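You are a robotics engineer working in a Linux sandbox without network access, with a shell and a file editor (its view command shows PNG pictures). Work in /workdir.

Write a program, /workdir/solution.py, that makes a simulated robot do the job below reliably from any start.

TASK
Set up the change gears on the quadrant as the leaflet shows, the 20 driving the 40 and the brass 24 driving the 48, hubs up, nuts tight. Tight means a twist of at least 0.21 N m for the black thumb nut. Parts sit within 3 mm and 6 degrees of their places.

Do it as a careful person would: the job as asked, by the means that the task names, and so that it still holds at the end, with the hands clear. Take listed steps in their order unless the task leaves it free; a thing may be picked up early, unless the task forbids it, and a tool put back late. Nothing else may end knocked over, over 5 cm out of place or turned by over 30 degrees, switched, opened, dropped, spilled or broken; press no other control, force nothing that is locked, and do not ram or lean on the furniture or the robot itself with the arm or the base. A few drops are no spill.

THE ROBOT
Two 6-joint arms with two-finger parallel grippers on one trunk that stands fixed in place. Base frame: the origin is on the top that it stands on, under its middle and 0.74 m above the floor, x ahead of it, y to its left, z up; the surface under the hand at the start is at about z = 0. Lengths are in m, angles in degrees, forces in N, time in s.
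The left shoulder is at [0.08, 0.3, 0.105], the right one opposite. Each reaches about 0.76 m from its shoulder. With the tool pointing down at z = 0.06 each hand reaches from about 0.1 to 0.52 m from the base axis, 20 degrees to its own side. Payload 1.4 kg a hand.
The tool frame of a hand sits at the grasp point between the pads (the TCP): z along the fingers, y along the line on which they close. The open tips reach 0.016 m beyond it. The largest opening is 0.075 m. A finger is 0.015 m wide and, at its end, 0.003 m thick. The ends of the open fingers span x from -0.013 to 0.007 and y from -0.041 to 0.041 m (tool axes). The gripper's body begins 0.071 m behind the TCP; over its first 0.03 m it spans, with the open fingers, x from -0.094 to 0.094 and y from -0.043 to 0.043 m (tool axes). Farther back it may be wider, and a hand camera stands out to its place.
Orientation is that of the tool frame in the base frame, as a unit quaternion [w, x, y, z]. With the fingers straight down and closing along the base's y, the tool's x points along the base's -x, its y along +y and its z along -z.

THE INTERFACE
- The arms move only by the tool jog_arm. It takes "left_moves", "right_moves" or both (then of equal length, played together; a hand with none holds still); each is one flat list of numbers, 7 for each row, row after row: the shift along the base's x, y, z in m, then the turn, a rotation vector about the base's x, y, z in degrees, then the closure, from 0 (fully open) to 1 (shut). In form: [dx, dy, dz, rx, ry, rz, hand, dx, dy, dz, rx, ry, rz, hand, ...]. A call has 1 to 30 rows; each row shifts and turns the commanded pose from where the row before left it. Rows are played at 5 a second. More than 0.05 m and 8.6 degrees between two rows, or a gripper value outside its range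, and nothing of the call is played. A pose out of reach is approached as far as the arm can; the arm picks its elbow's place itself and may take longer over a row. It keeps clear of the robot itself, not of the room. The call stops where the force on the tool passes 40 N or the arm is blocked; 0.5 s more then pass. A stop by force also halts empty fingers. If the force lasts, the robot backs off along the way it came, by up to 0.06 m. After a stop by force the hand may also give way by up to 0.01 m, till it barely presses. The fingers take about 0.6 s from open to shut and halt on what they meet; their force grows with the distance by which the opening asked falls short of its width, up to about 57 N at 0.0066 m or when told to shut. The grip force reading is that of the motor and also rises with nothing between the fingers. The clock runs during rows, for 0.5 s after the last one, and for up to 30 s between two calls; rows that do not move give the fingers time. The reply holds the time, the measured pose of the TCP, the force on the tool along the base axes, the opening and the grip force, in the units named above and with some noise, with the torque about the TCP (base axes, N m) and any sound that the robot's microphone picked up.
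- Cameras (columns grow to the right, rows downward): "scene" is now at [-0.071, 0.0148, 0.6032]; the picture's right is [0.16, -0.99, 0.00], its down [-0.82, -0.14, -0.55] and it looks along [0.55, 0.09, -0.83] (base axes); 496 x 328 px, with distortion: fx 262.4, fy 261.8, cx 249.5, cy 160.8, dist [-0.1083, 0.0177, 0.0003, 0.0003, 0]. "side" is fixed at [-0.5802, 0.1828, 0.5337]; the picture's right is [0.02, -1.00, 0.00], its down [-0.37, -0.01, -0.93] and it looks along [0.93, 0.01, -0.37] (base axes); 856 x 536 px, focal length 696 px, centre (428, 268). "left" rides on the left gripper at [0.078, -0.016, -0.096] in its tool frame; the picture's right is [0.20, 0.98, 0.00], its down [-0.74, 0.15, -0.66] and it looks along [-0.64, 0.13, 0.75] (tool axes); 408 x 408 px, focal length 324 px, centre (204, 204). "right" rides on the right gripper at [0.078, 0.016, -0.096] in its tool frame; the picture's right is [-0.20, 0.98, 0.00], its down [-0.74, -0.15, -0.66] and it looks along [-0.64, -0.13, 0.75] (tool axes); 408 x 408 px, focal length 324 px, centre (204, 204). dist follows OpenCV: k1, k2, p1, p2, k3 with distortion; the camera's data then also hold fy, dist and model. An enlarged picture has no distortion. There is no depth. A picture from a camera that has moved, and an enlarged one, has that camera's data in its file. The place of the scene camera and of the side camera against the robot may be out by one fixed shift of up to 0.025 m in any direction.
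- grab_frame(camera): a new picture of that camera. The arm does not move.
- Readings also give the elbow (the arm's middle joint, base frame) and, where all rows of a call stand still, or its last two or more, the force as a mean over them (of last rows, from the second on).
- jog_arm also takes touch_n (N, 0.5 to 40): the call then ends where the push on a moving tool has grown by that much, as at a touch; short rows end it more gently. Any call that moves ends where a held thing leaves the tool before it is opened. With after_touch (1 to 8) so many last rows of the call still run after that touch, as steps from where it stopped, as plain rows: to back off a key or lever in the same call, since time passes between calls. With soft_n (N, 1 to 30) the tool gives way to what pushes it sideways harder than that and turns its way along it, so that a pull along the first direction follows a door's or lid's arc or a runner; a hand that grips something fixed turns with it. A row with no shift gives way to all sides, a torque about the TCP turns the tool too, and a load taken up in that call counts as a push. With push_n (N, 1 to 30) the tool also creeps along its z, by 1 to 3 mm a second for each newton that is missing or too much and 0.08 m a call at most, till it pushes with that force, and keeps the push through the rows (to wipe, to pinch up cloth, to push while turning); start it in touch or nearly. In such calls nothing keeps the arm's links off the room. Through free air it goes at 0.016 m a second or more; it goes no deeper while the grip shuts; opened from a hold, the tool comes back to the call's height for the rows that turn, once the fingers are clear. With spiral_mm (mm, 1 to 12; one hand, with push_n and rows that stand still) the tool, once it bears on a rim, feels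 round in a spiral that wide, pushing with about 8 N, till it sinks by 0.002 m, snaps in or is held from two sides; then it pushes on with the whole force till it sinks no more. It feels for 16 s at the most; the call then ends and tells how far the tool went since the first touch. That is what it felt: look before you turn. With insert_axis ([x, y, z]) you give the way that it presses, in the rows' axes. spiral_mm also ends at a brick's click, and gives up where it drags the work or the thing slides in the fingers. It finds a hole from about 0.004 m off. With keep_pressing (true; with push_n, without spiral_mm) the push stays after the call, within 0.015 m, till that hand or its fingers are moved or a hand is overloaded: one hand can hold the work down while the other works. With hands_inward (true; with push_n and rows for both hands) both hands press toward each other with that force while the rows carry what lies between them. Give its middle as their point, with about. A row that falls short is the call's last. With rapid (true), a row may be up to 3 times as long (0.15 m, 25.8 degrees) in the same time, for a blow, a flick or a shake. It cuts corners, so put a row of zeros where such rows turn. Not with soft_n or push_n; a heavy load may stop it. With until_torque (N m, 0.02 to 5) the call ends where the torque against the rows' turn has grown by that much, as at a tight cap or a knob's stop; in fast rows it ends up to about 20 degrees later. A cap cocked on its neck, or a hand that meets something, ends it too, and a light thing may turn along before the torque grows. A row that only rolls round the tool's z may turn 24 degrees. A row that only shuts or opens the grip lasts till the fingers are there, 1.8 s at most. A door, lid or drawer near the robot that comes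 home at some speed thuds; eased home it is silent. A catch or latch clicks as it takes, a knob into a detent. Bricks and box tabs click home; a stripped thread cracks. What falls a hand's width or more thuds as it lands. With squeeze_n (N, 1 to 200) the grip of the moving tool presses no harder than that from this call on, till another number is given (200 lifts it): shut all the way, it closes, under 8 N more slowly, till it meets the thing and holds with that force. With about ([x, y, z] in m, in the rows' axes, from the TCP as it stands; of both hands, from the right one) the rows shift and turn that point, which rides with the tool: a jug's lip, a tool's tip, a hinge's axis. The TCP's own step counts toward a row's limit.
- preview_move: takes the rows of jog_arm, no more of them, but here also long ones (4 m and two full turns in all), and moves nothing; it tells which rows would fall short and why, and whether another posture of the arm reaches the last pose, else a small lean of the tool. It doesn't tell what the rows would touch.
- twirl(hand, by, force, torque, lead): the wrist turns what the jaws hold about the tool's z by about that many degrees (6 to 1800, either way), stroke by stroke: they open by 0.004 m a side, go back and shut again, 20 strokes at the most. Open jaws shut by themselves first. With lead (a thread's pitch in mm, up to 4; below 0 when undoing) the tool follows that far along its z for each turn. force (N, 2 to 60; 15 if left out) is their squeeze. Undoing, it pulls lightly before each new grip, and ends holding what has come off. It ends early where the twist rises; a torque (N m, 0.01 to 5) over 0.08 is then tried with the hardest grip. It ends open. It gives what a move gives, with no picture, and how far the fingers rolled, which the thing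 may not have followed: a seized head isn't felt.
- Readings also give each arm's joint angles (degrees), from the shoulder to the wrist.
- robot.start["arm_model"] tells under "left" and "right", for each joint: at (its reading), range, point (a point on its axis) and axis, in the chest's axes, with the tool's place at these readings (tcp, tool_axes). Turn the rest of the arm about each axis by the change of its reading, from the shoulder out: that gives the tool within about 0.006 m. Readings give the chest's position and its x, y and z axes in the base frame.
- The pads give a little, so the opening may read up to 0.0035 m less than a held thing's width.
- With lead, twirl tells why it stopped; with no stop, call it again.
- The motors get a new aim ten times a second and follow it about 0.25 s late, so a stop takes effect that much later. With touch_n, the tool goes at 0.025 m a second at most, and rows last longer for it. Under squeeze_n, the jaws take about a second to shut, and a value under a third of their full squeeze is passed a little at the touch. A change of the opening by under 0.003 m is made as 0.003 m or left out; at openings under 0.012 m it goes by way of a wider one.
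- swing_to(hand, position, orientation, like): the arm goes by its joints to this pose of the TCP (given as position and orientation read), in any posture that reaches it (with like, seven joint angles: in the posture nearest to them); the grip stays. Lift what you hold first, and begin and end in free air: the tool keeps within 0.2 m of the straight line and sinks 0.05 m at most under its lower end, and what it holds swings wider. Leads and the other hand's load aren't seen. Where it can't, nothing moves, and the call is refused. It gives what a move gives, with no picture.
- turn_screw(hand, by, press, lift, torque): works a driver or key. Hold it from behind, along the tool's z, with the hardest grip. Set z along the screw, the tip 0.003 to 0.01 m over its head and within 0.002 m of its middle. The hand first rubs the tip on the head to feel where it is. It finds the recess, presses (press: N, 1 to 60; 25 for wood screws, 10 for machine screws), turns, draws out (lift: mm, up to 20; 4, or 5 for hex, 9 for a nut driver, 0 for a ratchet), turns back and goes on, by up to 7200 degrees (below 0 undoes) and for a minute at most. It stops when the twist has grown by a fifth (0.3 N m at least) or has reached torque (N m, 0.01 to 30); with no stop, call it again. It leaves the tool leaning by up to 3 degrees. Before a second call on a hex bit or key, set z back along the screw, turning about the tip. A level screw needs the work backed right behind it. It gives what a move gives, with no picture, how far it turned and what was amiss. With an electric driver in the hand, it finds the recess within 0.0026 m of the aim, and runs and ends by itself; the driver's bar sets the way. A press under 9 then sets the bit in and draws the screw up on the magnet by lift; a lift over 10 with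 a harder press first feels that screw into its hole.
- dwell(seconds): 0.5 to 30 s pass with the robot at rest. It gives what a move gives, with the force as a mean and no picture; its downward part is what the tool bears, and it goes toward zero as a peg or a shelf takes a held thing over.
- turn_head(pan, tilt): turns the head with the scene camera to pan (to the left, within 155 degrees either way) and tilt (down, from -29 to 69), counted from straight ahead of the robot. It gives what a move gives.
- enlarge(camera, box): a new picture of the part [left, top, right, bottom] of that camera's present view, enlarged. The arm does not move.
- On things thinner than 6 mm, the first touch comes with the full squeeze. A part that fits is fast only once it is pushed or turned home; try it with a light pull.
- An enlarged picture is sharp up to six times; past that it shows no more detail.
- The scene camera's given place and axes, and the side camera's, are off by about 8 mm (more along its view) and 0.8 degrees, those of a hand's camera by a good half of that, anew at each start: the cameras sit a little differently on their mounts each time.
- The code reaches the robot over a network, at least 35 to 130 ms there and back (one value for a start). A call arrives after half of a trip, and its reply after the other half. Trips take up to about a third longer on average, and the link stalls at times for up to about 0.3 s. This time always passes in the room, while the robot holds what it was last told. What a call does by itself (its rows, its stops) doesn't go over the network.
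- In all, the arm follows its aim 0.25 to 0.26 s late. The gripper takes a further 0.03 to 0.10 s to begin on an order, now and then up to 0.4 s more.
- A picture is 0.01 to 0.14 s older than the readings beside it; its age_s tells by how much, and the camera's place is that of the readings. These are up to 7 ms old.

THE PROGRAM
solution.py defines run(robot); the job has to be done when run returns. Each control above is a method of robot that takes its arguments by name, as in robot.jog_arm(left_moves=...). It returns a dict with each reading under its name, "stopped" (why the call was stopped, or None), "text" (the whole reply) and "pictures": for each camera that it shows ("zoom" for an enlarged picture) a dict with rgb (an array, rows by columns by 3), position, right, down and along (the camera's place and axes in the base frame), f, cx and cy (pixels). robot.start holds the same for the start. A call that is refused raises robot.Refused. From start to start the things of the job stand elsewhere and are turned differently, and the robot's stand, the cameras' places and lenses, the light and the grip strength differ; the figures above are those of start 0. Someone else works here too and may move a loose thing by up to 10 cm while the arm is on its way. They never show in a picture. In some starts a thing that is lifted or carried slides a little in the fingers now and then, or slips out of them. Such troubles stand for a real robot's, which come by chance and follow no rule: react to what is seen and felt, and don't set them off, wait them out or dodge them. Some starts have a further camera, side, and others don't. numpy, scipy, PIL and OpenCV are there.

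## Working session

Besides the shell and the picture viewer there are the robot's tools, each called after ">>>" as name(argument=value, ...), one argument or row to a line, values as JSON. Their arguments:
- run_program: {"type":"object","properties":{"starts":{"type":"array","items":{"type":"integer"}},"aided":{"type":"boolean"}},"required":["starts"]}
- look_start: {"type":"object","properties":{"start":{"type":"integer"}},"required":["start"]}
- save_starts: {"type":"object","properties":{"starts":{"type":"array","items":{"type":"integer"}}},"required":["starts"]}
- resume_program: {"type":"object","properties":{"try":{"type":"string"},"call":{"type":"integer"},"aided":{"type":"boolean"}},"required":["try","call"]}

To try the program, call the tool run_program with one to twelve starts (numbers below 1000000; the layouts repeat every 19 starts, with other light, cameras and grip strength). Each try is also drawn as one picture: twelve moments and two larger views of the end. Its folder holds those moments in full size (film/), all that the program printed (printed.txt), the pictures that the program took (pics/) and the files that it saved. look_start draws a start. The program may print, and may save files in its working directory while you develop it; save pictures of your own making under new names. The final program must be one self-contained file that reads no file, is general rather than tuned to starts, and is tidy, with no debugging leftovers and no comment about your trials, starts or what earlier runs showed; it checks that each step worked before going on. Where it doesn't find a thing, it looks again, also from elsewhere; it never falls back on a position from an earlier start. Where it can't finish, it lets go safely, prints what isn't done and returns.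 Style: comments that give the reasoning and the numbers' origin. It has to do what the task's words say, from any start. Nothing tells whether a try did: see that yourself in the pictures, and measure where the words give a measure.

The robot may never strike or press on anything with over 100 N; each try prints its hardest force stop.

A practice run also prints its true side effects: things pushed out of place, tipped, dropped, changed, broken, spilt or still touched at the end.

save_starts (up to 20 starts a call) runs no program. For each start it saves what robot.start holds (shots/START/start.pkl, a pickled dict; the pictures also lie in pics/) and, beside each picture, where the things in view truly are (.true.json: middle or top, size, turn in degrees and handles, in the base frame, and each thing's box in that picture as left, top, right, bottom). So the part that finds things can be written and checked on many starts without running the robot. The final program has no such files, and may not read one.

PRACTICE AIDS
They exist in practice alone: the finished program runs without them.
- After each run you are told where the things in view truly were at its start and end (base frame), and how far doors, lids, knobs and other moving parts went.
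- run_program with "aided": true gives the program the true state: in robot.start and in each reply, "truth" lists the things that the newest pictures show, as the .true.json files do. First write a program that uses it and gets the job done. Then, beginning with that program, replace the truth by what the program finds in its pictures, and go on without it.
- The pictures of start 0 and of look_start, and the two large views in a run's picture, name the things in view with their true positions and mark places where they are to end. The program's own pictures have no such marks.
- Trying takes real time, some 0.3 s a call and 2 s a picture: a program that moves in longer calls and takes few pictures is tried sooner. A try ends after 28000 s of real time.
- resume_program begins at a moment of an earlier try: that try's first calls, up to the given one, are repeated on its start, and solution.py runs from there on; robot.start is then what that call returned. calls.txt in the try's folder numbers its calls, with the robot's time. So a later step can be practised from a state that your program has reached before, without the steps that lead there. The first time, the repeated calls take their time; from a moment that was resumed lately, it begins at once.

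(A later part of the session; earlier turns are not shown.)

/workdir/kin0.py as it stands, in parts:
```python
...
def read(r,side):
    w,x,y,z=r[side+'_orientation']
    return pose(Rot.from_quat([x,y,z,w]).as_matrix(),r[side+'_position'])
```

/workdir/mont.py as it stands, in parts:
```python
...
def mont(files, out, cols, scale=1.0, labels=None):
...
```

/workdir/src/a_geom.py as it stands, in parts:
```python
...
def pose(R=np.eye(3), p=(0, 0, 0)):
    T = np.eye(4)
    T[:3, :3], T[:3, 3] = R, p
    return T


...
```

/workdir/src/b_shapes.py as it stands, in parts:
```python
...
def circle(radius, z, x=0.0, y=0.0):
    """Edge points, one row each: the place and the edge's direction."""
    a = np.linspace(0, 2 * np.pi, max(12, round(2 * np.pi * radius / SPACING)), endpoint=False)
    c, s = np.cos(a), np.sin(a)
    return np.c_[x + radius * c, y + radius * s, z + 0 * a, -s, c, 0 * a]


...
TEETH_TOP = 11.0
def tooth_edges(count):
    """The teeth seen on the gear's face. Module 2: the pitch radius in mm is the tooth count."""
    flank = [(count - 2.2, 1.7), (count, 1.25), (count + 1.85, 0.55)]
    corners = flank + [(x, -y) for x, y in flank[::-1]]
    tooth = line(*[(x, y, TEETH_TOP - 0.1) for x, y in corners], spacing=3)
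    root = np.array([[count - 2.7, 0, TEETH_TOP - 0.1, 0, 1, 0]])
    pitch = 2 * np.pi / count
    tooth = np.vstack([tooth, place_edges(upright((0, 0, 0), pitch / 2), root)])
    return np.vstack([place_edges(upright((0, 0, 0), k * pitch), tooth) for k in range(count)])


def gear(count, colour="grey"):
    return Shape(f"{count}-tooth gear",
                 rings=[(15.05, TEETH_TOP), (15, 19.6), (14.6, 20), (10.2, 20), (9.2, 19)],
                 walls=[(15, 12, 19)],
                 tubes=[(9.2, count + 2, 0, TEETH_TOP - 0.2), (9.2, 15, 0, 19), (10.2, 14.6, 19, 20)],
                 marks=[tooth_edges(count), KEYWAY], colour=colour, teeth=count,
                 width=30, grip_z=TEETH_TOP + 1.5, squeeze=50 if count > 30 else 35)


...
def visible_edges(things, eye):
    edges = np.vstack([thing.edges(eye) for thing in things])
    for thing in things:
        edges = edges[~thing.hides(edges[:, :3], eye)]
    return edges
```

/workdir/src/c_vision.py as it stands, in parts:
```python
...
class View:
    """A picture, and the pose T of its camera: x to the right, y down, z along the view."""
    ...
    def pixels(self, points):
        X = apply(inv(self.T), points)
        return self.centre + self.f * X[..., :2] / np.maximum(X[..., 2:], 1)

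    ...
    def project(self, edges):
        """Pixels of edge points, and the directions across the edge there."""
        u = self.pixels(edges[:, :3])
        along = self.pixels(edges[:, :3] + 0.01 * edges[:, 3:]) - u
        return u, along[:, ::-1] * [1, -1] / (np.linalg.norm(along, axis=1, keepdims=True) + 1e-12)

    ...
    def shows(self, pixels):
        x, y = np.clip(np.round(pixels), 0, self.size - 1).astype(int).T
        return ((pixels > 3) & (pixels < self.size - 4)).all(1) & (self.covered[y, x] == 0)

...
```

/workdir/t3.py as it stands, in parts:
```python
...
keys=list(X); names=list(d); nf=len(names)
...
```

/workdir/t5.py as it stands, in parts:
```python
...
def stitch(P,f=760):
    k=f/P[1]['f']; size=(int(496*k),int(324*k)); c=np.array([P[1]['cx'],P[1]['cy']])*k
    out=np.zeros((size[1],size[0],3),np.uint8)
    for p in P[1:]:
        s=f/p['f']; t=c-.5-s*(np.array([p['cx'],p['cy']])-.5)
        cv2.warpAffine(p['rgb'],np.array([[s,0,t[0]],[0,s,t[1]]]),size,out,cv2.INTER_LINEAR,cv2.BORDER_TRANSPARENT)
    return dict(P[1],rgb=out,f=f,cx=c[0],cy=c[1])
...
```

View /workdir/start0/pics/000_scene.png

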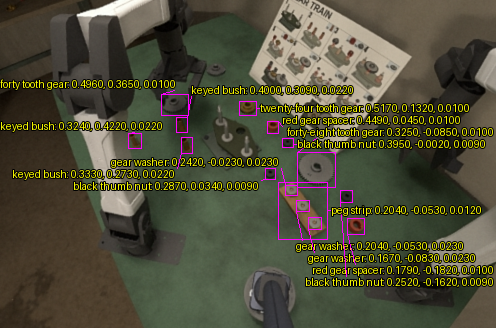

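```bash
cd /workdir; cat t8.py t10.py t5.py; cat mont.py; ls my | head -80; ls shots/0 shots/0/pics; python3 -c "
import json
for t in json.load(open('shots/0/pics/000_scene.true.json')): print(t)
" | head -30
```

```text
exec(open('src/a_geom.py').read()+open('src/b_shapes.py').read()+open('src/c_vision.py').read())
import p2,time
from mont import mont
K={'keyed bush':BUSH,'red gear spacer':SPACER,'gear washer':WASHER,'black thumb nut':NUT,'forty tooth gear':GEAR_40,'forty-eight tooth gear':GEAR_48,'twenty-four tooth gear':GEAR_24,'twenty tooth gear':GEAR_20}
def draw(v,things,im=None):
    im=(255*(v.rgb[:,:,::-1]/255.)**.6).astype(np.uint8) if im is None else im
    u,n=v.project(visible_edges(things,v.eye))
    for p in u[v.shows(u)]: cv2.circle(im,tuple((p*16).astype(int)),10,(255,255,0),-1,cv2.LINE_AA,4)
    return im
def cases():
    for name,v0,C,W,q,run in p2.data(): yield K[name],View(dict(rgb=v0.rgb,f=v0.f,cx=v0.c[0]+.5,cy=v0.c[1]+.5),C),W
if __name__=='__main__':
  ims=[]; out=[]
  for S,v,W in cases():
    t0=time.time(); sig=np.array([5,5,2,.006,.006,.2])
    if S.teeth:
        Z=Shape('t',rings=[(15.05, TEETH_TOP), (15, 19.6), (14.6, 20), (10.2, 20), (9.2, 19)],walls=S.walls,tubes=S.tubes,marks=[tooth_edges(S.teeth)])
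        f=locate(v,[Thing(Z,W,True)],W,sig,np.arange(-3,3)/6*2*np.pi/S.teeth)
    else: f=locate(v,[Thing(S,W)],W,sig)
    d=v.eye-W[:3,3]
    print(len(ims),S.name,'el %.0f'%(np.arcsin(d[2]/np.linalg.norm(d))/DEG),'share %.2f'%f.share,(offset(W,f.T)*[1,1,1,57,57,57]).round(1),'range %.1f'%(np.linalg.norm(f.seeming[:3,3]-v.eye)-np.linalg.norm(d)),np.sqrt(np.diag(f.covariance))[:3].round(2),'%.1fs'%(time.time()-t0))
    ims.append(draw(v,[Thing(S,f.seeming,S not in(NUT,WASHER))])); out.append(f.seeming)
  mont(ims,'my/m1.png',9,0.55); import pickle; pickle.dump(out,open('my/fits.pkl','wb'))
from t8 import *
import pickle
C=list(cases()); F=pickle.load(open('my/fits.pkl','rb'))
def tomo(items,rr,zz,S=None,k=4):
    H=np.zeros((len(zz),len(rr))); N=H.copy(); a=np.arange(72)*np.pi/36; c,s=np.cos(a),np.sin(a)
    for v,T in items:
        R,Z=np.meshgrid(rr,zz); E=np.stack(np.broadcast_arrays(R[...,None]*c,R[...,None]*s,Z[...,None],-s,c,0*a),-1).reshape(-1,6)
        E=place_edges(T,E); u,n=v.project(E); g=v.slopes(0.7); at=u.astype(np.float32).reshape(-1,72,2)
        t=sum(cv2.remap(np.ascontiguousarray(g[...,3*i:3*i+3]),at,None,cv2.INTER_LINEAR)*n[:,i].reshape(-1,72,1) for i in (0,1)); t=np.linalg.norm(t,axis=2); t=t/(t+8)
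        H+=t.mean(1).reshape(H.shape)
    im=cv2.applyColorMap(((H-H.min())/(H.max()-H.min())*255).astype(np.uint8)[::-1],cv2.COLORMAP_JET); im=cv2.resize(im,None,fx=k,fy=k)
    for r in range(int(rr[0])+1,int(rr[-1])+1): x=int((r-rr[0])/.1*k+k/2); cv2.line(im,(x,0),(x,9999),(255,255,255) if r%5==0 else (90,90,90),1)
    for z in range(int(zz[0])+1,int(zz[-1])+1): y=int((zz[-1]-z)/.1*k+k/2); cv2.line(im,(0,y),(9999,y),(255,255,255) if z%5==0 else (90,90,90),1)
    pk=np.argwhere((H==ndimage.maximum_filter(H,5))&(H>H.min()+.35*(H.max()-H.min()))); pk=sorted(pk,key=lambda p:-H[tuple(p)])[:9]
    print([(round(float(rr[j]),1),round(float(zz[i]),1),round(float(H[i,j]/len(items)),2)) for i,j in pk])
    return im
if __name__=='__main__':
  ims=[]
  def teethfit(i):
    S,v,W=C[i]; Z=Shape('t',marks=[tooth_edges(S.teeth)],tubes=S.tubes); f=Fit(v,[Thing(Z,F[i],True)],F[i],W,np.array([5,5,5,.02,.02,.2])); print(i,(offset(W,f.seeming)*[1,1,1,57,57,57]).round(1),round(f.share,2)); return f.seeming
  for idx in ([(45,45),(46,45),(47,47),(48,47),(49,49),(50,49)],[(39,39),(40,39),(41,41),(42,41),(6,6),(21,21)],[(7,7),(22,22),(43,43),(44,44)]):
    ims.append(tomo([(C[i][1],teethfit(j)) for i,j in idx],np.arange(8,16.5,.1),np.arange(9,22,.1)))
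  mont(ims,'my/m1.png',3)
import pickle,numpy as np,cv2
from mont import mont
def stitch(P,f=760):
    k=f/P[1]['f']; size=(int(496*k),int(324*k)); c=np.array([P[1]['cx'],P[1]['cy']])*k
    out=np.zeros((size[1],size[0],3),np.uint8)
    for p in P[1:]:
        s=f/p['f']; t=c-.5-s*(np.array([p['cx'],p['cy']])-.5)
        cv2.warpAffine(p['rgb'],np.array([[s,0,t[0]],[0,s,t[1]]]),size,out,cv2.INTER_LINEAR,cv2.BORDER_TRANSPARENT)
    return dict(P[1],rgb=out,f=f,cx=c[0],cy=c[1])
if __name__=='__main__':
  ims=[];hs=[]
  for s in (0,2,3,7):
    P,tr,log=pickle.load(open(f'runs/008_start{s}/head.pkl','rb')); im=stitch(P)['rgb'][100:1050,350:1450]
    L=np.log(cv2.GaussianBlur(im.astype(np.float32),(0,0),1.2)+3); a=L[...,0]-L[...,1]; b=L[...,2]-L[...,1]
    m=a<-0.1; a0,b0=np.median(a[m]),np.median(b[m]); print(a0,b0,np.median(L[m],0))
    vis=np.dstack([128+(b-b0)*250,128+(L[...,1]-np.median(L[m][:,1]))*60,60+(a-a0)*200]).clip(0,255).astype(np.uint8)
    ims+=[im[:,:,::-1].copy(),vis]
  mont(ims[2:6],'my/m1.png',2,0.9)
import sys, cv2, numpy as np
def mont(files, out, cols, scale=1.0, labels=None):
    ims=[cv2.imread(f) if isinstance(f,str) else f for f in files]
    ims=[cv2.resize(i,None,fx=scale,fy=scale,interpolation=cv2.INTER_CUBIC if scale>1 else cv2.INTER_AREA) for i in ims]
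    h=max(i.shape[0] for i in ims); w=max(i.shape[1] for i in ims)
    rows=(len(ims)+cols-1)//cols
    M=np.zeros((rows*h,cols*w,3),np.uint8)
    for k,i in enumerate(ims):
        r,c=divmod(k,cols); M[r*h:r*h+i.shape[0],c*w:c*w+i.shape[1]]=i
        l=labels[k] if labels else (files[k][-28:] if isinstance(files[k],str) else str(k))
        cv2.putText(M,str(l),(c*w+3,r*h+13),0,0.42,(0,255,255),1)
    cv2.imwrite(out,M)
if __name__=='__main__':
    mont(sys.argv[4:],sys.argv[1],int(sys.argv[2]),float(sys.argv[3]))
fits.pkl
m1.png
m2.png
q0.pkl
shots/0:
pics
start.pkl

shots/0/pics:
000_left.json
000_left.png
000_left.true.json
000_right.json
000_right.png
000_right.true.json
000_scene.json
000_scene.png
000_scene.true.json
000_side.json
000_side.png
000_side.true.json
time_s
things
```

```bash
cd /workdir; python3 - <<'E'
s=open('src/b_shapes.py').read()
s=s.replace("""rings=[(15.05, TEETH_TOP), (15, 19.6), (14.6, 20), (10.2, 20), (9.2, 19)],
                 walls=[(15, 12, 19)],
                 tubes=[(9.2, count + 2, 0, TEETH_TOP - 0.2), (9.2, 15, 0, 19), (10.2, 14.6, 19, 20)],""","""rings=[(15.4, TEETH_TOP), (15.4, 19.55), (14.95, 20), (10.25, 20), (9.25, 19)],
                 walls=[(15.4, 12, 19)],
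                 tubes=[(9.25, count + 2, 0, TEETH_TOP - 0.3), (9.25, 15.4, 0, 19), (10.25, 14.95, 19, 20)],""").replace("TEETH_TOP - 0.1","TEETH_TOP - 0.25").replace("width=30,","width=31,")
open('src/b_shapes.py','w').write(s)
E
sed -i 's/rings=\[(15.05, TEETH_TOP), (15, 19.6), (14.6, 20), (10.2, 20), (9.2, 19)\]/rings=[(15.4, TEETH_TOP), (15.4, 19.55), (14.95, 20), (10.25, 20), (9.25, 19)]/' t8.py; python3 t8.py; python3 -c "
import json
for t in json.load(open('shots/0/pics/000_scene.true.json'))['things']: print(t)
" | cut -c1-250
```

```text
0 bush el 63 share 0.57 [-1.7  2.8 -3.   0.8  0.1 -0. ] range 3.9 [0.35 0.31 0.93] 0.1s
1 washer el 61 share 0.74 [ 1.  -0.5 -0.6 -0.2  0.2 -0. ] range 1.8 [0.65 0.44 1.39] 0.1s
2 bush el 63 share 0.66 [-0.1  2.6 -3.   0.5 -0.2 -0. ] range 4.1 [0.44 0.19 0.94] 0.1s
3 washer el 61 share 0.78 [ 1.7 -0.7 -0.1 -0.2  0.2  0. ] range 1.1 [0.6  0.5  1.39] 0.1s
4 bush el 62 share 0.59 [-0.6  1.7 -3.2  0.4 -0.2 -0. ] range 3.8 [0.46 0.13 0.93] 0.1s
5 washer el 62 share 0.77 [ 1.1 -0.9  0.3 -0.2  0.3 -0. ] range 0.2 [0.53 0.55 1.38] 0.1s
6 40-tooth gear el 49 share 0.59 [-0.7  1.7 -2.5  0.3  0.1 -0.2] range 2.4 [0.58 0.24 0.73] 0.2s
7 24-tooth gear el 50 share 0.58 [-0.3  2.  -1.2 -0.2 -0.1  0.5] range 1.2 [0.88 0.06 1.06] 0.1s
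8 48-tooth gear el 51 share 0.60 [ 1.6 -0.2 -0.5 -0.6 -0.   0.4] range 1.3 [0.4  0.3  0.61] 0.2s
9 spacer el 51 share 0.69 [ 1.7 -1.9  1.5 -0.7  0.4  0. ] range -0.5 [0.56 0.84 1.22] 0.1s
10 spacer el 50 share 0.67 [ 0.6  2.2 -1.4 -0.3 -0.  -0. ] range 2.1 [0.97 0.28 1.21] 0.1s
11 nut el 63 share 0.57 [ 0.1  0.6  0.6 -0.3 -0.3 -0. ] range -1.4 [0.68 0.31 1.43] 0.1s
12 nut el 50 share 0.56 [-0.8  1.9  0.6 -0.3 -0.2  0.1] range -2.3 [0.99 0.43 1.3 ] 0.1s
13 nut el 50 share 0.49 [-0.8 -0.4  2.2 -0.1 -0.1 -0. ] range -4.1 [0.74 0.82 1.31] 0.1s
14 bush el 66 share 0.70 [-1.9  1.5 -2.   0.3 -0.1  0. ] range 1.9 [0.41 0.12 0.97] 0.1s
15 washer el 64 share 0.76 [ 0.9  0.4  0.  -0.2  0.1 -0. ] range 0.1 [0.54 0.46 1.43] 0.1s
16 bush el 53 share 0.61 [-0.6  3.7 -1.4  0.5 -0.5 -0.1] range 1.7 [0.63 0.16 0.86] 0.1s
17 washer el 63 share 0.77 [ 1.1 -0.5  0.4 -0.2  0.2 -0. ] range -0.3 [0.48 0.55 1.42] 0.1s
18 bush el 37 share 0.66 [-0.4  2.5 -0.9  0.2 -0.5  0. ] range 0.6 [0.87 0.08 0.68] 0.1s
19 washer el 63 share 0.76 [ 1.3 -1.1  0.9 -0.2  0.3  0. ] range -0.9 [0.46 0.58 1.42] 0.1s
20 20-tooth gear el 49 share 0.60 [-4.1  3.9  1.4  0.7  0.2  0.4] range -1.7 [0.62 0.83 1.18] 0.1s
21 40-tooth gear el 62 share 0.56 [-1.7  1.1 -2.3 -0.1  0.1  0. ] range 1.9 [0.42 0.04 0.84] 0.2s
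22 24-tooth gear el 51 share 0.65 [ 0.2  2.   0.6 -0.2 -0.2  0.5] range -0.8 [0.88 0.14 1.08] 0.1s
23 48-tooth gear el 51 share 0.63 [ 0.4 -0.   0.2 -0.6 -0.2  0.6] range 0.0 [0.44 0.26 0.64] 0.2s
24 spacer el 36 share 0.62 [ 1.7 -1.1  2.9 -0.8  0.1 -0. ] range -2.0 [0.85 1.24 1.05] 0.1s
25 spacer el 46 share 0.68 [ 1.5 -1.5  1.2 -0.6  0.1 -0. ] range -0.2 [0.63 1.02 1.22] 0.1s
26 nut el 57 share 0.43 [-0.6  0.5  1.6 -0.2 -0.1  0.2] range -3.9 [0.45 0.82 1.43] 0.1s
27 nut el 59 share 0.47 [-2.2  0.7  0.9 -0.3 -0.1  0.1] range -3.2 [0.57 0.66 1.44] 0.1s
28 nut el 62 share 0.45 [-1.9  1.9  0.7 -0.1 -0.2 -0. ] range -3.0 [0.67 0.37 1.45] 0.1s
29 bush el 81 share 0.30 [-4.   3.3 -2.5 -0.5 -0.4 -0.2] range 3.1 [0.11 0.11 0.98] 0.1s
30 bush el 57 share 0.58 [-1.1  1.5 -2.6  0.2 -0.2 -0. ] range 2.4 [0.6  0.09 0.95] 0.1s
31 bush el 27 share 0.63 [-2.3 -0.2 -3.4 -0.  -0.  -0. ] range 0.4 [0.92 0.69 0.59] 0.1s
32 bush el 63 share 0.58 [-1.9  3.9 -1.3  0.7  0.1  0.1] range 3.4 [0.09 0.41 0.8 ] 0.1s
33 bush el 59 share 0.61 [-0.   0.9 -1.   0.2 -0.5  0. ] range 0.9 [0.47 0.26 0.91] 0.1s
34 bush el 27 share 0.64 [-1.7  4.  -2.9  0.2 -0.3 -0.1] range -2.0 [0.68 0.85 0.59] 0.1s
35 washer el 85 share 0.47 [ 1.9  1.6 -1.3 -0.  -0.2  0. ] range 3.1 [0.15 0.03 1.47] 0.1s
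36 washer el 55 share 0.73 [-0.  -1.8  0.6 -0.4  0.2 -0. ] range 0.2 [0.08 0.89 1.23] 0.1s
37 washer el 22 share 0.80 [ 0.7  0.7  0.2 -0.8  0.2 -0. ] range -0.5 [0.91 1.62 0.73] 0.1s
38 20-tooth gear el 56 share 0.56 [-4.   4.5  1.4  0.6  0.1  0.4] range -3.0 [0.71 0.45 1.22] 0.1s
39 40-tooth gear el 84 share 0.46 [-3.8  2.4 -3.5  0.  -0.1 -0. ] range 4.1 [0.08 0.04 0.91] 0.1s
40 40-tooth gear el 84 share 0.73 [-3.8  2.3 -1.7  0.1  0.2  0. ] range 1.8 [0.1  0.09 0.91] 0.1s
41 40-tooth gear el 56 share 0.60 [-1.9  0.5 -2.3  0.   0.1 -0. ] range 1.3 [0.4  0.29 0.75] 0.1s
42 40-tooth gear el 56 share 0.45 [-2.   0.5 -2.  -0.1 -0.1  0. ] range 1.0 [0.41 0.3  0.76] 0.1s
43 24-tooth gear el 35 share 0.63 [-2.6  0.  -0.  -0.2 -0.3  0.4] range -1.9 [0.97 0.72 0.85] 0.1s
44 24-tooth gear el 30 share 0.60 [-2.5  0.4  0.1 -0.2 -0.2  0.4] range -2.1 [1.34 0.72 0.89] 0.1s
45 48-tooth gear el 60 share 0.58 [-0.3 -1.3  0.1 -0.5 -0.2  0.5] range 0.4 [0.22 0.37 0.74] 0.2s
46 48-tooth gear el 60 share 0.64 [-0.7 -0.6  1.2 -0.4 -0.1 -2.2] range -1.2 [0.23 0.39 0.74] 0.1s
47 48-tooth gear el 58 share 0.64 [-0.3 -0.7  0.6 -0.6  0.   0.5] range -0.2 [0.09 0.42 0.67] 0.1s
48 48-tooth gear el 58 share 0.57 [-0.1 -0.5  1.  -0.6  0.   0.3] range -0.8 [0.11 0.44 0.68] 0.1s
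49 48-tooth gear el 27 share 0.70 [-1.9  0.6 -0.5 -0.6 -0.1  0.7] range -1.5 [0.81 0.13 0.43] 0.2s
50 48-tooth gear el 27 share 0.56 [-1.9  0.6 -0.5 -0.6 -0.1  0.4] range -1.5 [0.84 0.13 0.44] 0.1s
51 spacer el 71 share 0.67 [ 2.8  0.2  0.8 -0.5  0.2 -0. ] range -1.0 [0.5  0.22 1.51] 0.1s
52 nut el 70 share 0.45 [-0.9  2.1  0.9  0.1 -0.3  0. ] range -3.2 [0.58 0.09 1.6 ] 0.1s
53 nut el 49 share 0.58 [-2.4  1.8  0.5 -0.3 -0.3 -0. ] range -3.8 [1.14 0.46 1.44] 0.1s
{'name': 'keyed bush', 'centre': [0.324, 0.422, 0.022], 'size': [0.026, 0.026, 0.044], 'yaw': -97.0, 'tilt': 0, 'foot_top_z': [0.0, 0.044], 'box': [128, 133, 141, 148]}
{'name': 'gear washer', 'centre': [0.242, -0.023, 0.023], 'size': [0.028, 0.028, 0.005], 'yaw': -142.0, 'tilt': 0, 'foot_top_z': [0.02, 0.025], 'box': [285, 185, 297, 195]}
{'name': 'keyed bush', 'centre': [0.4, 0.309, 0.022], 'size': [0.026, 0.026, 0.044], 'yaw': 38.0, 'tilt': 0, 'foot_top_z': [0.0, 0.044], 'box': [176, 117, 187, 132]}
{'name': 'gear washer', 'centre': [0.204, -0.053, 0.023], 'size': [0.028, 0.028, 0.005], 'yaw': -142.0, 'tilt': 0, 'foot_top_z': [0.02, 0.025], 'box': [296, 200, 309, 211]}
{'name': 'keyed bush', 'centre': [0.333, 0.273, 0.022], 'size': [0.026, 0.026, 0.044], 'yaw': 61.0, 'tilt': 0, 'foot_top_z': [0.0, 0.044], 'box': [181, 137, 192, 153]}
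{'name': 'gear washer', 'centre': [0.167, -0.083, 0.023], 'size': [0.028, 0.028, 0.005], 'yaw': -142.0, 'tilt': 0, 'foot_top_z': [0.02, 0.025], 'box': [308, 217, 321, 229]}
{'name': 'twenty tooth gear', 'centre': [0.574, 0.445, 0.01], 'size': [0.044, 0.044, 0.02], 'yaw': 73.0, 'tilt': 0, 'foot_top_z': [0.0, 0.02]}
{'name': 'forty tooth gear', 'centre': [0.496, 0.365, 0.01], 'size': [0.084, 0.084, 0.02], 'yaw': 119.0, 'tilt': 0, 'foot_top_z': [0.0, 0.02], 'box': [161, 94, 188, 115]}
{'name': 'twenty-four tooth gear', 'centre': [0.517, 0.132, 0.01], 'size': [0.052, 0.052, 0.02], 'yaw': 42.0, 'tilt': 0, 'foot_top_z': [0.0, 0.02], 'box': [239, 101, 256, 115]}
{'name': 'forty-eight tooth gear', 'centre': [0.325, -0.085, 0.01], 'size': [0.1, 0.1, 0.02], 'yaw': -126.0, 'tilt': 0, 'foot_top_z': [0.0, 0.02], 'box': [297, 152, 335, 187]}
{'name': 'red gear spacer', 'centre': [0.179, -0.182, 0.01], 'size': [0.032, 0.032, 0.02], 'yaw': -141.0, 'tilt': 0, 'foot_top_z': [0.0, 0.02], 'box': [347, 218, 364, 234]}
{'name': 'red gear spacer', 'centre': [0.449, 0.045, 0.01], 'size': [0.032, 0.032, 0.02], 'yaw': -76.0, 'tilt': 0, 'foot_top_z': [0.0, 0.02], 'box': [267, 121, 278, 133]}
{'name': 'black thumb nut', 'centre': [0.287, 0.034, 0.009], 'size': [0.028, 0.028, 0.018], 'yaw': 21.0, 'tilt': 0, 'foot_top_z': [0.0, 0.018], 'box': [265, 168, 275, 179]}
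{'name': 'black thumb nut', 'centre': [0.395, -0.002, 0.009], 'size': [0.028, 0.028, 0.018], 'yaw': -144.0, 'tilt': 0, 'foot_top_z': [0.0, 0.018], 'box': [282, 138, 293, 147]}
{'name': 'black thumb nut', 'centre': [0.252, -0.162, 0.009], 'size': [0.028, 0.028, 0.018], 'yaw': 41.0, 'tilt': 0, 'foot_top_z': [0.0, 0.018], 'box': [340, 190, 352, 202]}
{'name': 'peg strip', 'centre': [0.204, -0.053, 0.012], 'size': [0.14, 0.044, 0.024], 'yaw': -142.0, 'tilt': 0, 'foot_top_z': [0.0, 0.024], 'box': [278, 182, 327, 239]}
```

```bash
cd /workdir; cat > lib.py <<'E'
import glob,pickle,time,json,os
exec(''.join(open(f).read() for f in sorted(glob.glob('/workdir/src/[a-c]_*.py'))))
from mont import mont
from t5 import stitch
K={'keyed bush':BUSH,'red gear spacer':SPACER,'gear washer':WASHER,'black thumb nut':NUT,'forty tooth gear':GEAR_40,'forty-eight tooth gear':GEAR_48,'twenty-four tooth gear':GEAR_24,'twenty tooth gear':GEAR_20,'thirty-two tooth gear':GEAR_32}
def campose(p): return pose(Rotation.from_matrix(np.array([p['right'],p['down'],p['along']]).T).as_matrix(),1000*np.array(p['position']))
def bright(rgb): return (255*(rgb[:,:,::-1]/255.)**.6).astype(np.uint8)
def draw(v,things,im=None,col=(255,255,0)):
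    im=bright(v.rgb) if im is None else im
    u,n=v.project(visible_edges(things,v.eye))
    for p in u[v.shows(u)]: cv2.circle(im,tuple((p*16).astype(int)),10,col,-1,cv2.LINE_AA,4)
    return im
E
cat > t11.py <<'E'
from lib import *
ims=[]
for s in (0,1,2,3,5,6,7,8,9):
    P,tr,log=pickle.load(open(f'runs/008_start{s}/head.pkl','rb')); p=stitch(P); v=View(p,campose(p))
    X,Y=np.meshgrid(np.arange(900,-200,-2.5),np.arange(800,-600,-2.5),indexing='ij')
    u=v.pixels(np.stack([X,Y,0*X],-1)).astype(np.float32)
    im=cv2.remap(bright(v.rgb),u,None,cv2.INTER_AREA)
    for t in tr:
        c=t['centre']; cv2.circle(im,(int((800-c[1]*1000)/2.5),int((900-c[0]*1000)/2.5)),2,(255,0,255),-1)
    for y in(300,-300): cv2.circle(im,(int((800-y)/2.5),int((900-60)/2.5)),int(460/2.5),(0,255,255),1)
    ims.append(im)
print(sorted({t['name'] for t in tr}))
mont(ims,'my/m1.png',3,1)
E
python3 t11.py
```

```text
['black thumb nut', 'forty tooth gear', 'forty-eight tooth gear', 'gear washer', 'keyed bush', 'red gear spacer', 'twenty tooth gear', 'twenty-four tooth gear']
```

View /workdir/my/m1.png

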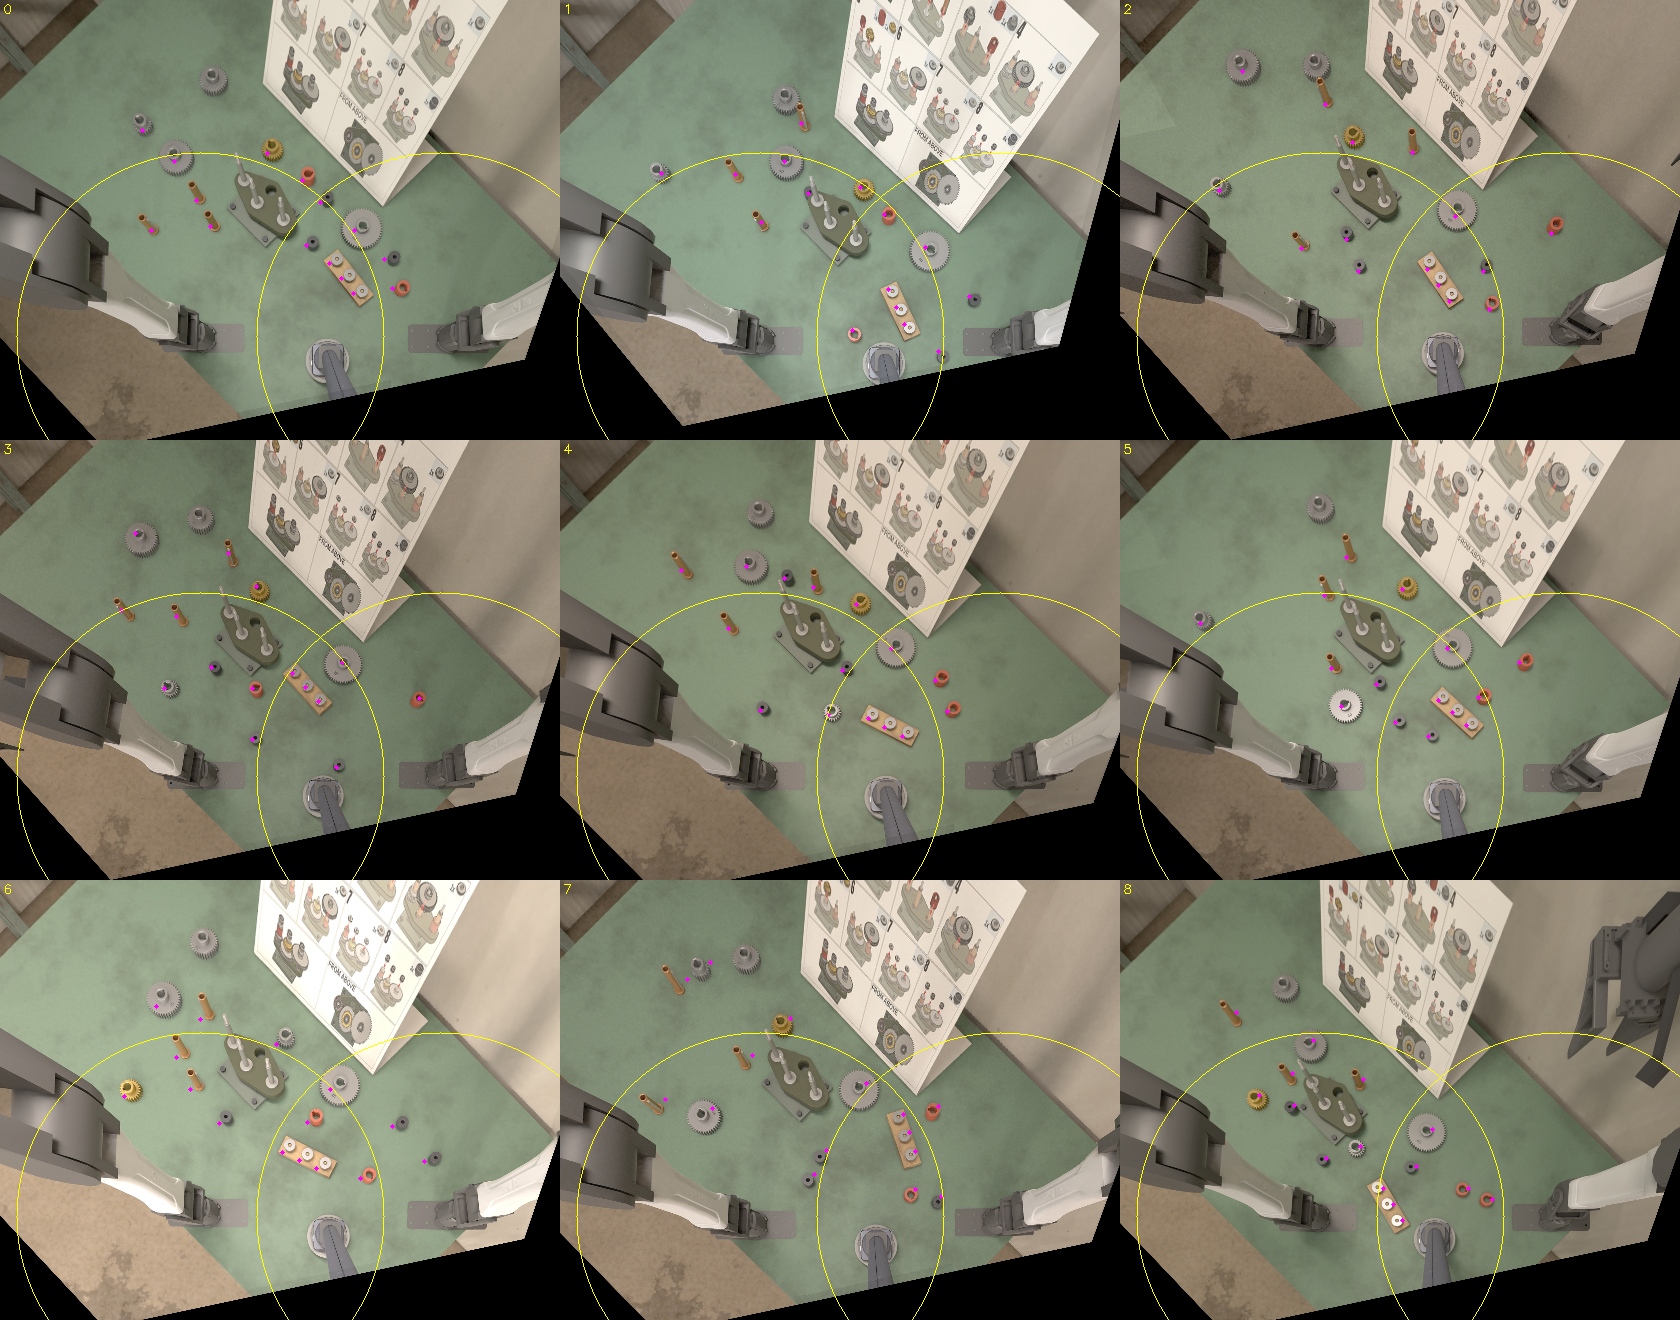

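```bash
cd /workdir; python3 - <<'E'
import pickle
P,tr,log=pickle.load(open('runs/008_start0/head.pkl','rb'))
for p in P[:4]: print(p['rgb'].shape,{k:v for k,v in p.items() if k!='rgb'})
d=pickle.load(open('shots/0/start.pkl','rb')); print(d.keys()); print({k:v for k,v in d['pictures']['scene'].items() if k!='rgb'}); print({k:v for k,v in d['pictures']['left'].items() if k!='rgb'})
print(d['arm_model']['left'] if 0 else '')
import json,glob
for s in range(19):
    for f in ('scene','side'):
      try: T=json.load(open(f'shots/{s}/pics/000_{f}.true.json'))['things']
      except: continue
      for t in T:
        if t['name'] not in('keyed bush','red gear spacer','gear washer','black thumb nut','forty tooth gear','forty-eight tooth gear','twenty-four tooth gear','twenty tooth gear','peg strip'): print(s,f,t)
E
cat t3.py | head -60
```

```text
(328, 496, 3) {'position': array([-0.0727,  0.0185,  0.6023]), 'right': array([ 0.2072, -0.9783,  0.    ]), 'down': array([-0.8208, -0.1738, -0.5441]), 'along': array([ 0.5323,  0.1127, -0.839 ]), 'f': 262.4, 'cx': 249.5, 'cy': 160.8, 'fy': 261.8, 'dist': array([-0.1083,  0.0177,  0.0003,  0.0003,  0.    ]), 'model': 'radial', 'age_s': 0.11}
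(324, 496, 3) {'position': array([-0.0727,  0.0185,  0.6023]), 'right': array([ 0.2072, -0.9783,  0.    ]), 'down': array([-0.8208, -0.1738, -0.5441]), 'along': array([ 0.5323,  0.1127, -0.839 ]), 'f': 223.8, 'cx': 250.0, 'cy': 158.9, 'age_s': 0.093}
(324, 496, 3) {'position': array([-0.0727,  0.0185,  0.6023]), 'right': array([ 0.2072, -0.9783,  0.    ]), 'down': array([-0.8208, -0.1738, -0.5441]), 'along': array([ 0.5323,  0.1127, -0.839 ]), 'f': 716.8, 'cx': 791.3, 'cy': 509.3, 'age_s': 0.11}
(324, 496, 3) {'position': array([-0.0727,  0.0185,  0.6023]), 'right': array([ 0.2072, -0.9783,  0.    ]), 'down': array([-0.8208, -0.1738, -0.5441]), 'along': array([ 0.5323,  0.1127, -0.839 ]), 'f': 795.5, 'cx': 446.1, 'cy': 525.7, 'age_s': 0.083}
dict_keys(['stopped', 'text', 'time_s', 'left_position', 'left_orientation', 'left_ft_force', 'left_wrist_torque', 'left_opening', 'left_finger_force', 'left_joint angles', 'left_elbow', 'right_position', 'right_orientation', 'right_ft_force', 'right_wrist_torque', 'right_opening', 'right_finger_force', 'right_joint angles', 'right_elbow', 'chest position', 'chest axes', 'head pan, tilt', 'pictures', 'arm_model'])
{'position': array([-0.071 ,  0.0148,  0.6032]), 'right': array([ 0.1645, -0.9864,  0.    ]), 'down': array([-0.8219, -0.1371, -0.5529]), 'along': array([ 0.5453,  0.0909, -0.8333]), 'f': 262.4, 'cx': 249.5, 'cy': 160.8, 'fy': 261.8, 'dist': array([-0.1083,  0.0177,  0.0003,  0.0003,  0.    ]), 'model': 'radial', 'age_s': 0.104}
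{'position': array([0.3203, 0.2801, 0.2172]), 'right': array([-0.203 ,  0.9792,  0.004 ]), 'down': array([0.7639, 0.1558, 0.6262]), 'along': array([ 0.6125,  0.1302, -0.7796]), 'f': 323.8, 'cx': 204.0, 'cy': 204.0, 'age_s': 0.082}

1 scene {'name': 'thirty-two tooth gear', 'centre': [0.651, 0.24, 0.01], 'size': [0.068, 0.068, 0.02], 'yaw': -132.0, 'tilt': 0, 'foot_top_z': [0.0, 0.02], 'box': [245, 13, 268, 30]}
1 side {'name': 'thirty-two tooth gear', 'centre': [0.651, 0.24, 0.01], 'size': [0.068, 0.068, 0.02], 'yaw': -132.0, 'tilt': 0, 'foot_top_z': [0.0, 0.02], 'box': [434, 245, 465, 264]}
2 scene {'name': 'thirty-two tooth gear', 'centre': [0.721, 0.311, 0.01], 'size': [0.068, 0.068, 0.02], 'yaw': -132.0, 'tilt': 0, 'foot_top_z': [0.0, 0.02], 'box': [188, 23, 206, 37]}
2 side {'name': 'thirty-two tooth gear', 'centre': [0.721, 0.311, 0.01], 'size': [0.068, 0.068, 0.02], 'yaw': -132.0, 'tilt': 0, 'foot_top_z': [0.0, 0.02], 'box': [428, 242, 457, 257]}
9 scene {'name': 'gear leaflet', 'centre': [0.581, 0.07, 0.133], 'size': [0.42, 0.193, 0.265], 'yaw': -135.0, 'tilt': 0, 'foot_top_z': [0.0, 0.265], 'box': [243, -22, 386, 146]}
9 side {'name': 'gear leaflet', 'centre': [0.581, 0.07, 0.133], 'size': [0.42, 0.193, 0.265], 'yaw': -135.0, 'tilt': 0, 'foot_top_z': [0.0, 0.265], 'box': [0, 113, 325, 426]}
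11 scene {'name': 'gear leaflet', 'centre': [0.643, -0.004, 0.133], 'size': [0.42, 0.193, 0.265], 'yaw': -135.0, 'tilt': 0, 'foot_top_z': [0.0, 0.265], 'box': [206, 8, 342, 155]}
11 side {'name': 'gear leaflet', 'centre': [0.643, -0.004, 0.133], 'size': [0.42, 0.193, 0.265], 'yaw': -135.0, 'tilt': 0, 'foot_top_z': [0.0, 0.265], 'box': [115, 173, 360, 366]}
12 scene {'name': 'thirty-two tooth gear', 'centre': [0.721, 0.311, 0.01], 'size': [0.068, 0.068, 0.02], 'yaw': -132.0, 'tilt': 0, 'foot_top_z': [0.0, 0.02], 'box': [233, 69, 250, 82]}
12 side {'name': 'thirty-two tooth gear', 'centre': [0.721, 0.311, 0.01], 'size': [0.068, 0.068, 0.02], 'yaw': -132.0, 'tilt': 0, 'foot_top_z': [0.0, 0.02], 'box': [211, 347, 253, 369]}
13 scene {'name': 'gear leaflet', 'centre': [0.642, -0.004, 0.133], 'size': [0.42, 0.193, 0.265], 'yaw': -135.0, 'tilt': 0, 'foot_top_z': [0.0, 0.265], 'box': [243, -21, 416, 120]}
13 side {'name': 'gear leaflet', 'centre': [0.642, -0.004, 0.133], 'size': [0.42, 0.193, 0.265], 'yaw': -135.0, 'tilt': 0, 'foot_top_z': [0.0, 0.265], 'box': [390, 133, 605, 338]}
15 scene {'name': 'thirty-two tooth gear', 'centre': [0.686, 0.346, 0.01], 'size': [0.068, 0.068, 0.02], 'yaw': -132.0, 'tilt': 0, 'foot_top_z': [0.0, 0.02], 'box': [255, 43, 275, 53]}
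15 side {'name': 'thirty-two tooth gear', 'centre': [0.686, 0.346, 0.01], 'size': [0.068, 0.068, 0.02], 'yaw': -132.0, 'tilt': 0, 'foot_top_z': [0.0, 0.02], 'box': [218, 334, 262, 356]}
16 scene {'name': 'thirty-two tooth gear', 'centre': [0.721, 0.311, 0.01], 'size': [0.068, 0.068, 0.02], 'yaw': -132.0, 'tilt': 0, 'foot_top_z': [0.0, 0.02], 'box': [198, 76, 214, 89]}
16 side {'name': 'thirty-two tooth gear', 'centre': [0.721, 0.311, 0.01], 'size': [0.068, 0.068, 0.02], 'yaw': -132.0, 'tilt': 0, 'foot_top_z': [0.0, 0.02], 'box': [294, 305, 331, 324]}
18 scene {'name': 'thirty-two tooth gear', 'centre': [0.651, 0.311, 0.01], 'size': [0.068, 0.068, 0.02], 'yaw': -132.0, 'tilt': 0, 'foot_top_z': [0.0, 0.02], 'box': [239, 81, 250, 94]}
18 scene {'name': 'gear leaflet', 'centre': [0.515, -0.062, 0.133], 'size': [0.42, 0.193, 0.265], 'yaw': -137.0, 'tilt': 0, 'foot_top_z': [0.0, 0.265], 'box': [277, 28, 437, 198]}
18 side {'name': 'thirty-two tooth gear', 'centre': [0.651, 0.311, 0.01], 'size': [0.068, 0.068, 0.02], 'yaw': -132.0, 'tilt': 0, 'foot_top_z': [0.0, 0.02], 'box': [475, 244, 512, 264]}
18 side {'name': 'gear leaflet', 'centre': [0.515, -0.062, 0.133], 'size': [0.42, 0.193, 0.265], 'yaw': -137.0, 'tilt': 0, 'foot_top_z': [0.0, 0.265], 'box': [566, 126, 844, 426]}
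from t2 import *
d=dict(tz=12,i0=-5,i1=-9,i2=-19,i3=-34,x0=4,y0=2,x1=5.5,y1=4,x2=6.5,y2=6.2)
def nominal(sg): 
    R=np.array([[.2028*sg,.9792,-.0005*sg],[-.7386,.1527*sg,-.6566],[-.6429,.1335*sg,.7542]]).T
    return pose(Rot.from_matrix(R).as_matrix(),[78.1,-16.4*sg,-97])
X={}
for k,v in enumerate(V):
    T=inv(nominal(S[k])); P,D,_=model(d,O_[k]); u,n=project(v,T,P,D)
    I=v.blur(1.0); gx=cv2.Sobel(I,cv2.CV_32F,1,0)/8; gy=cv2.Sobel(I,cv2.CV_32F,0,1)/8
    G=[np.linalg.norm(gx*np.cos(a)+gy*np.sin(a),axis=2) for a in np.arange(12)*np.pi/12]
    G=[np.maximum(G[j]-G[(j+6)%12],0) for j in range(12)]; G=[np.pad(cv2.GaussianBlur(g/(g+0.1),(0,0),1.0),200) for g in G]; best=None;R=28
    for dz in range(-8,9,2):
        T2=pose(np.eye(3),[0,0,dz])@T; u,n=project(v,T2,P,D); kk=np.round(np.arctan2(n[:,1],n[:,0])/np.pi*12).astype(int)%12; u=np.round(u).astype(int)+200
        sc=sum(G[i][y-R:y+R+1,x-R:x+R+1] for i,(x,y) in zip(kk,u))/len(u)
        if best is None or sc.max()>best[0]: y,x=np.unravel_index(sc.argmax(),sc.shape); best=(sc.max(),np.array([(x-R)*135/324,(y-R)*135/324,dz,0,0,0]))
    if grp[k] not in X: X[grp[k]]=best[1].astype(float)
keys=list(X); names=list(d); nf=len(names)
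def Tk(k,x): return pose(rotv(np.radians(x[3:])),x[:3])@inv(nominal(S[k]))
Pr=np.diag(1/np.array([3,3,3,.3,.3,.3])**2)
for it,w in enumerate([4,4,3,3,3,2.5,2,2,2,2,1.5,1.5,1.5,1.5]):
    H=np.zeros((nf+6*len(keys),)*2); g=np.zeros(len(H)); st=[]
    for k,v in enumerate(V):
        x=X[grp[k]]; i0=nf+6*keys.index(grp[k]); P,D,_=model(d,O_[k]); u,n=project(v,Tk(k,x),P,D); e,wt=v.edges(u,n,w); wt=wt/(1+(e/(0.3*w))**2)**2
        Jm=np.zeros((len(u),len(H)))
        for j,nm in enumerate(names):
            d2=dict(d); d2[nm]+=.01; Jm[:,j]=((project(v,Tk(k,x),*model(d2,O_[k])[:2])[0]-u)*n).sum(1)/.01
        for j in range(6): Jm[:,i0+j]=((project(v,Tk(k,x+.01*np.eye(6)[j]),P,D)[0]-u)*n).sum(1)/.01
        H+=Jm.T@(Jm*wt[:,None])*2; g+=Jm.T@(wt*e)*2; st.append((np.sqrt((wt*e*e).sum()/wt.sum()),wt.mean()))
    for i,k in enumerate(keys): s=slice(nf+6*i,nf+6*i+6); H[s,s]+=Pr; g[s]-=Pr@X[k]
    x=np.linalg.solve(H+np.eye(len(H))*0.01,g)
    for j,nm in enumerate(names): d[nm]+=x[j]
    for i,k in enumerate(keys): X[k]=X[k]+x[nf+6*i:nf+6*i+6]
print({k:round(float(v),2) for k,v in d.items()}); A=np.array(list(X.values())); print(A.mean(0).round(2),A.std(0).round(2)); print(np.array(st).mean(0)); print(X[0].round(2),X[keys[-1]].round(2))
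ims=[]
for k in (0,1,3,8,12,21,25,36,41,49):
    v=V[k]; im=cv2.resize((255*(v.rgb[:,:,::-1]/255.)**.5).astype(np.uint8),None,fx=3,fy=3,interpolation=cv2.INTER_CUBIC); u,n=project(v,Tk(k,X[grp[k]]),*model(d,O_[k])[:2])
    for p in (u+.5)*3-.5: cv2.circle(im,tuple((p*16).astype(int)),16,(255,255,0),-1,cv2.LINE_AA,4)
    ims.append(im[400:800,200:1100])
mont(ims,'my/m1.png',2)
```

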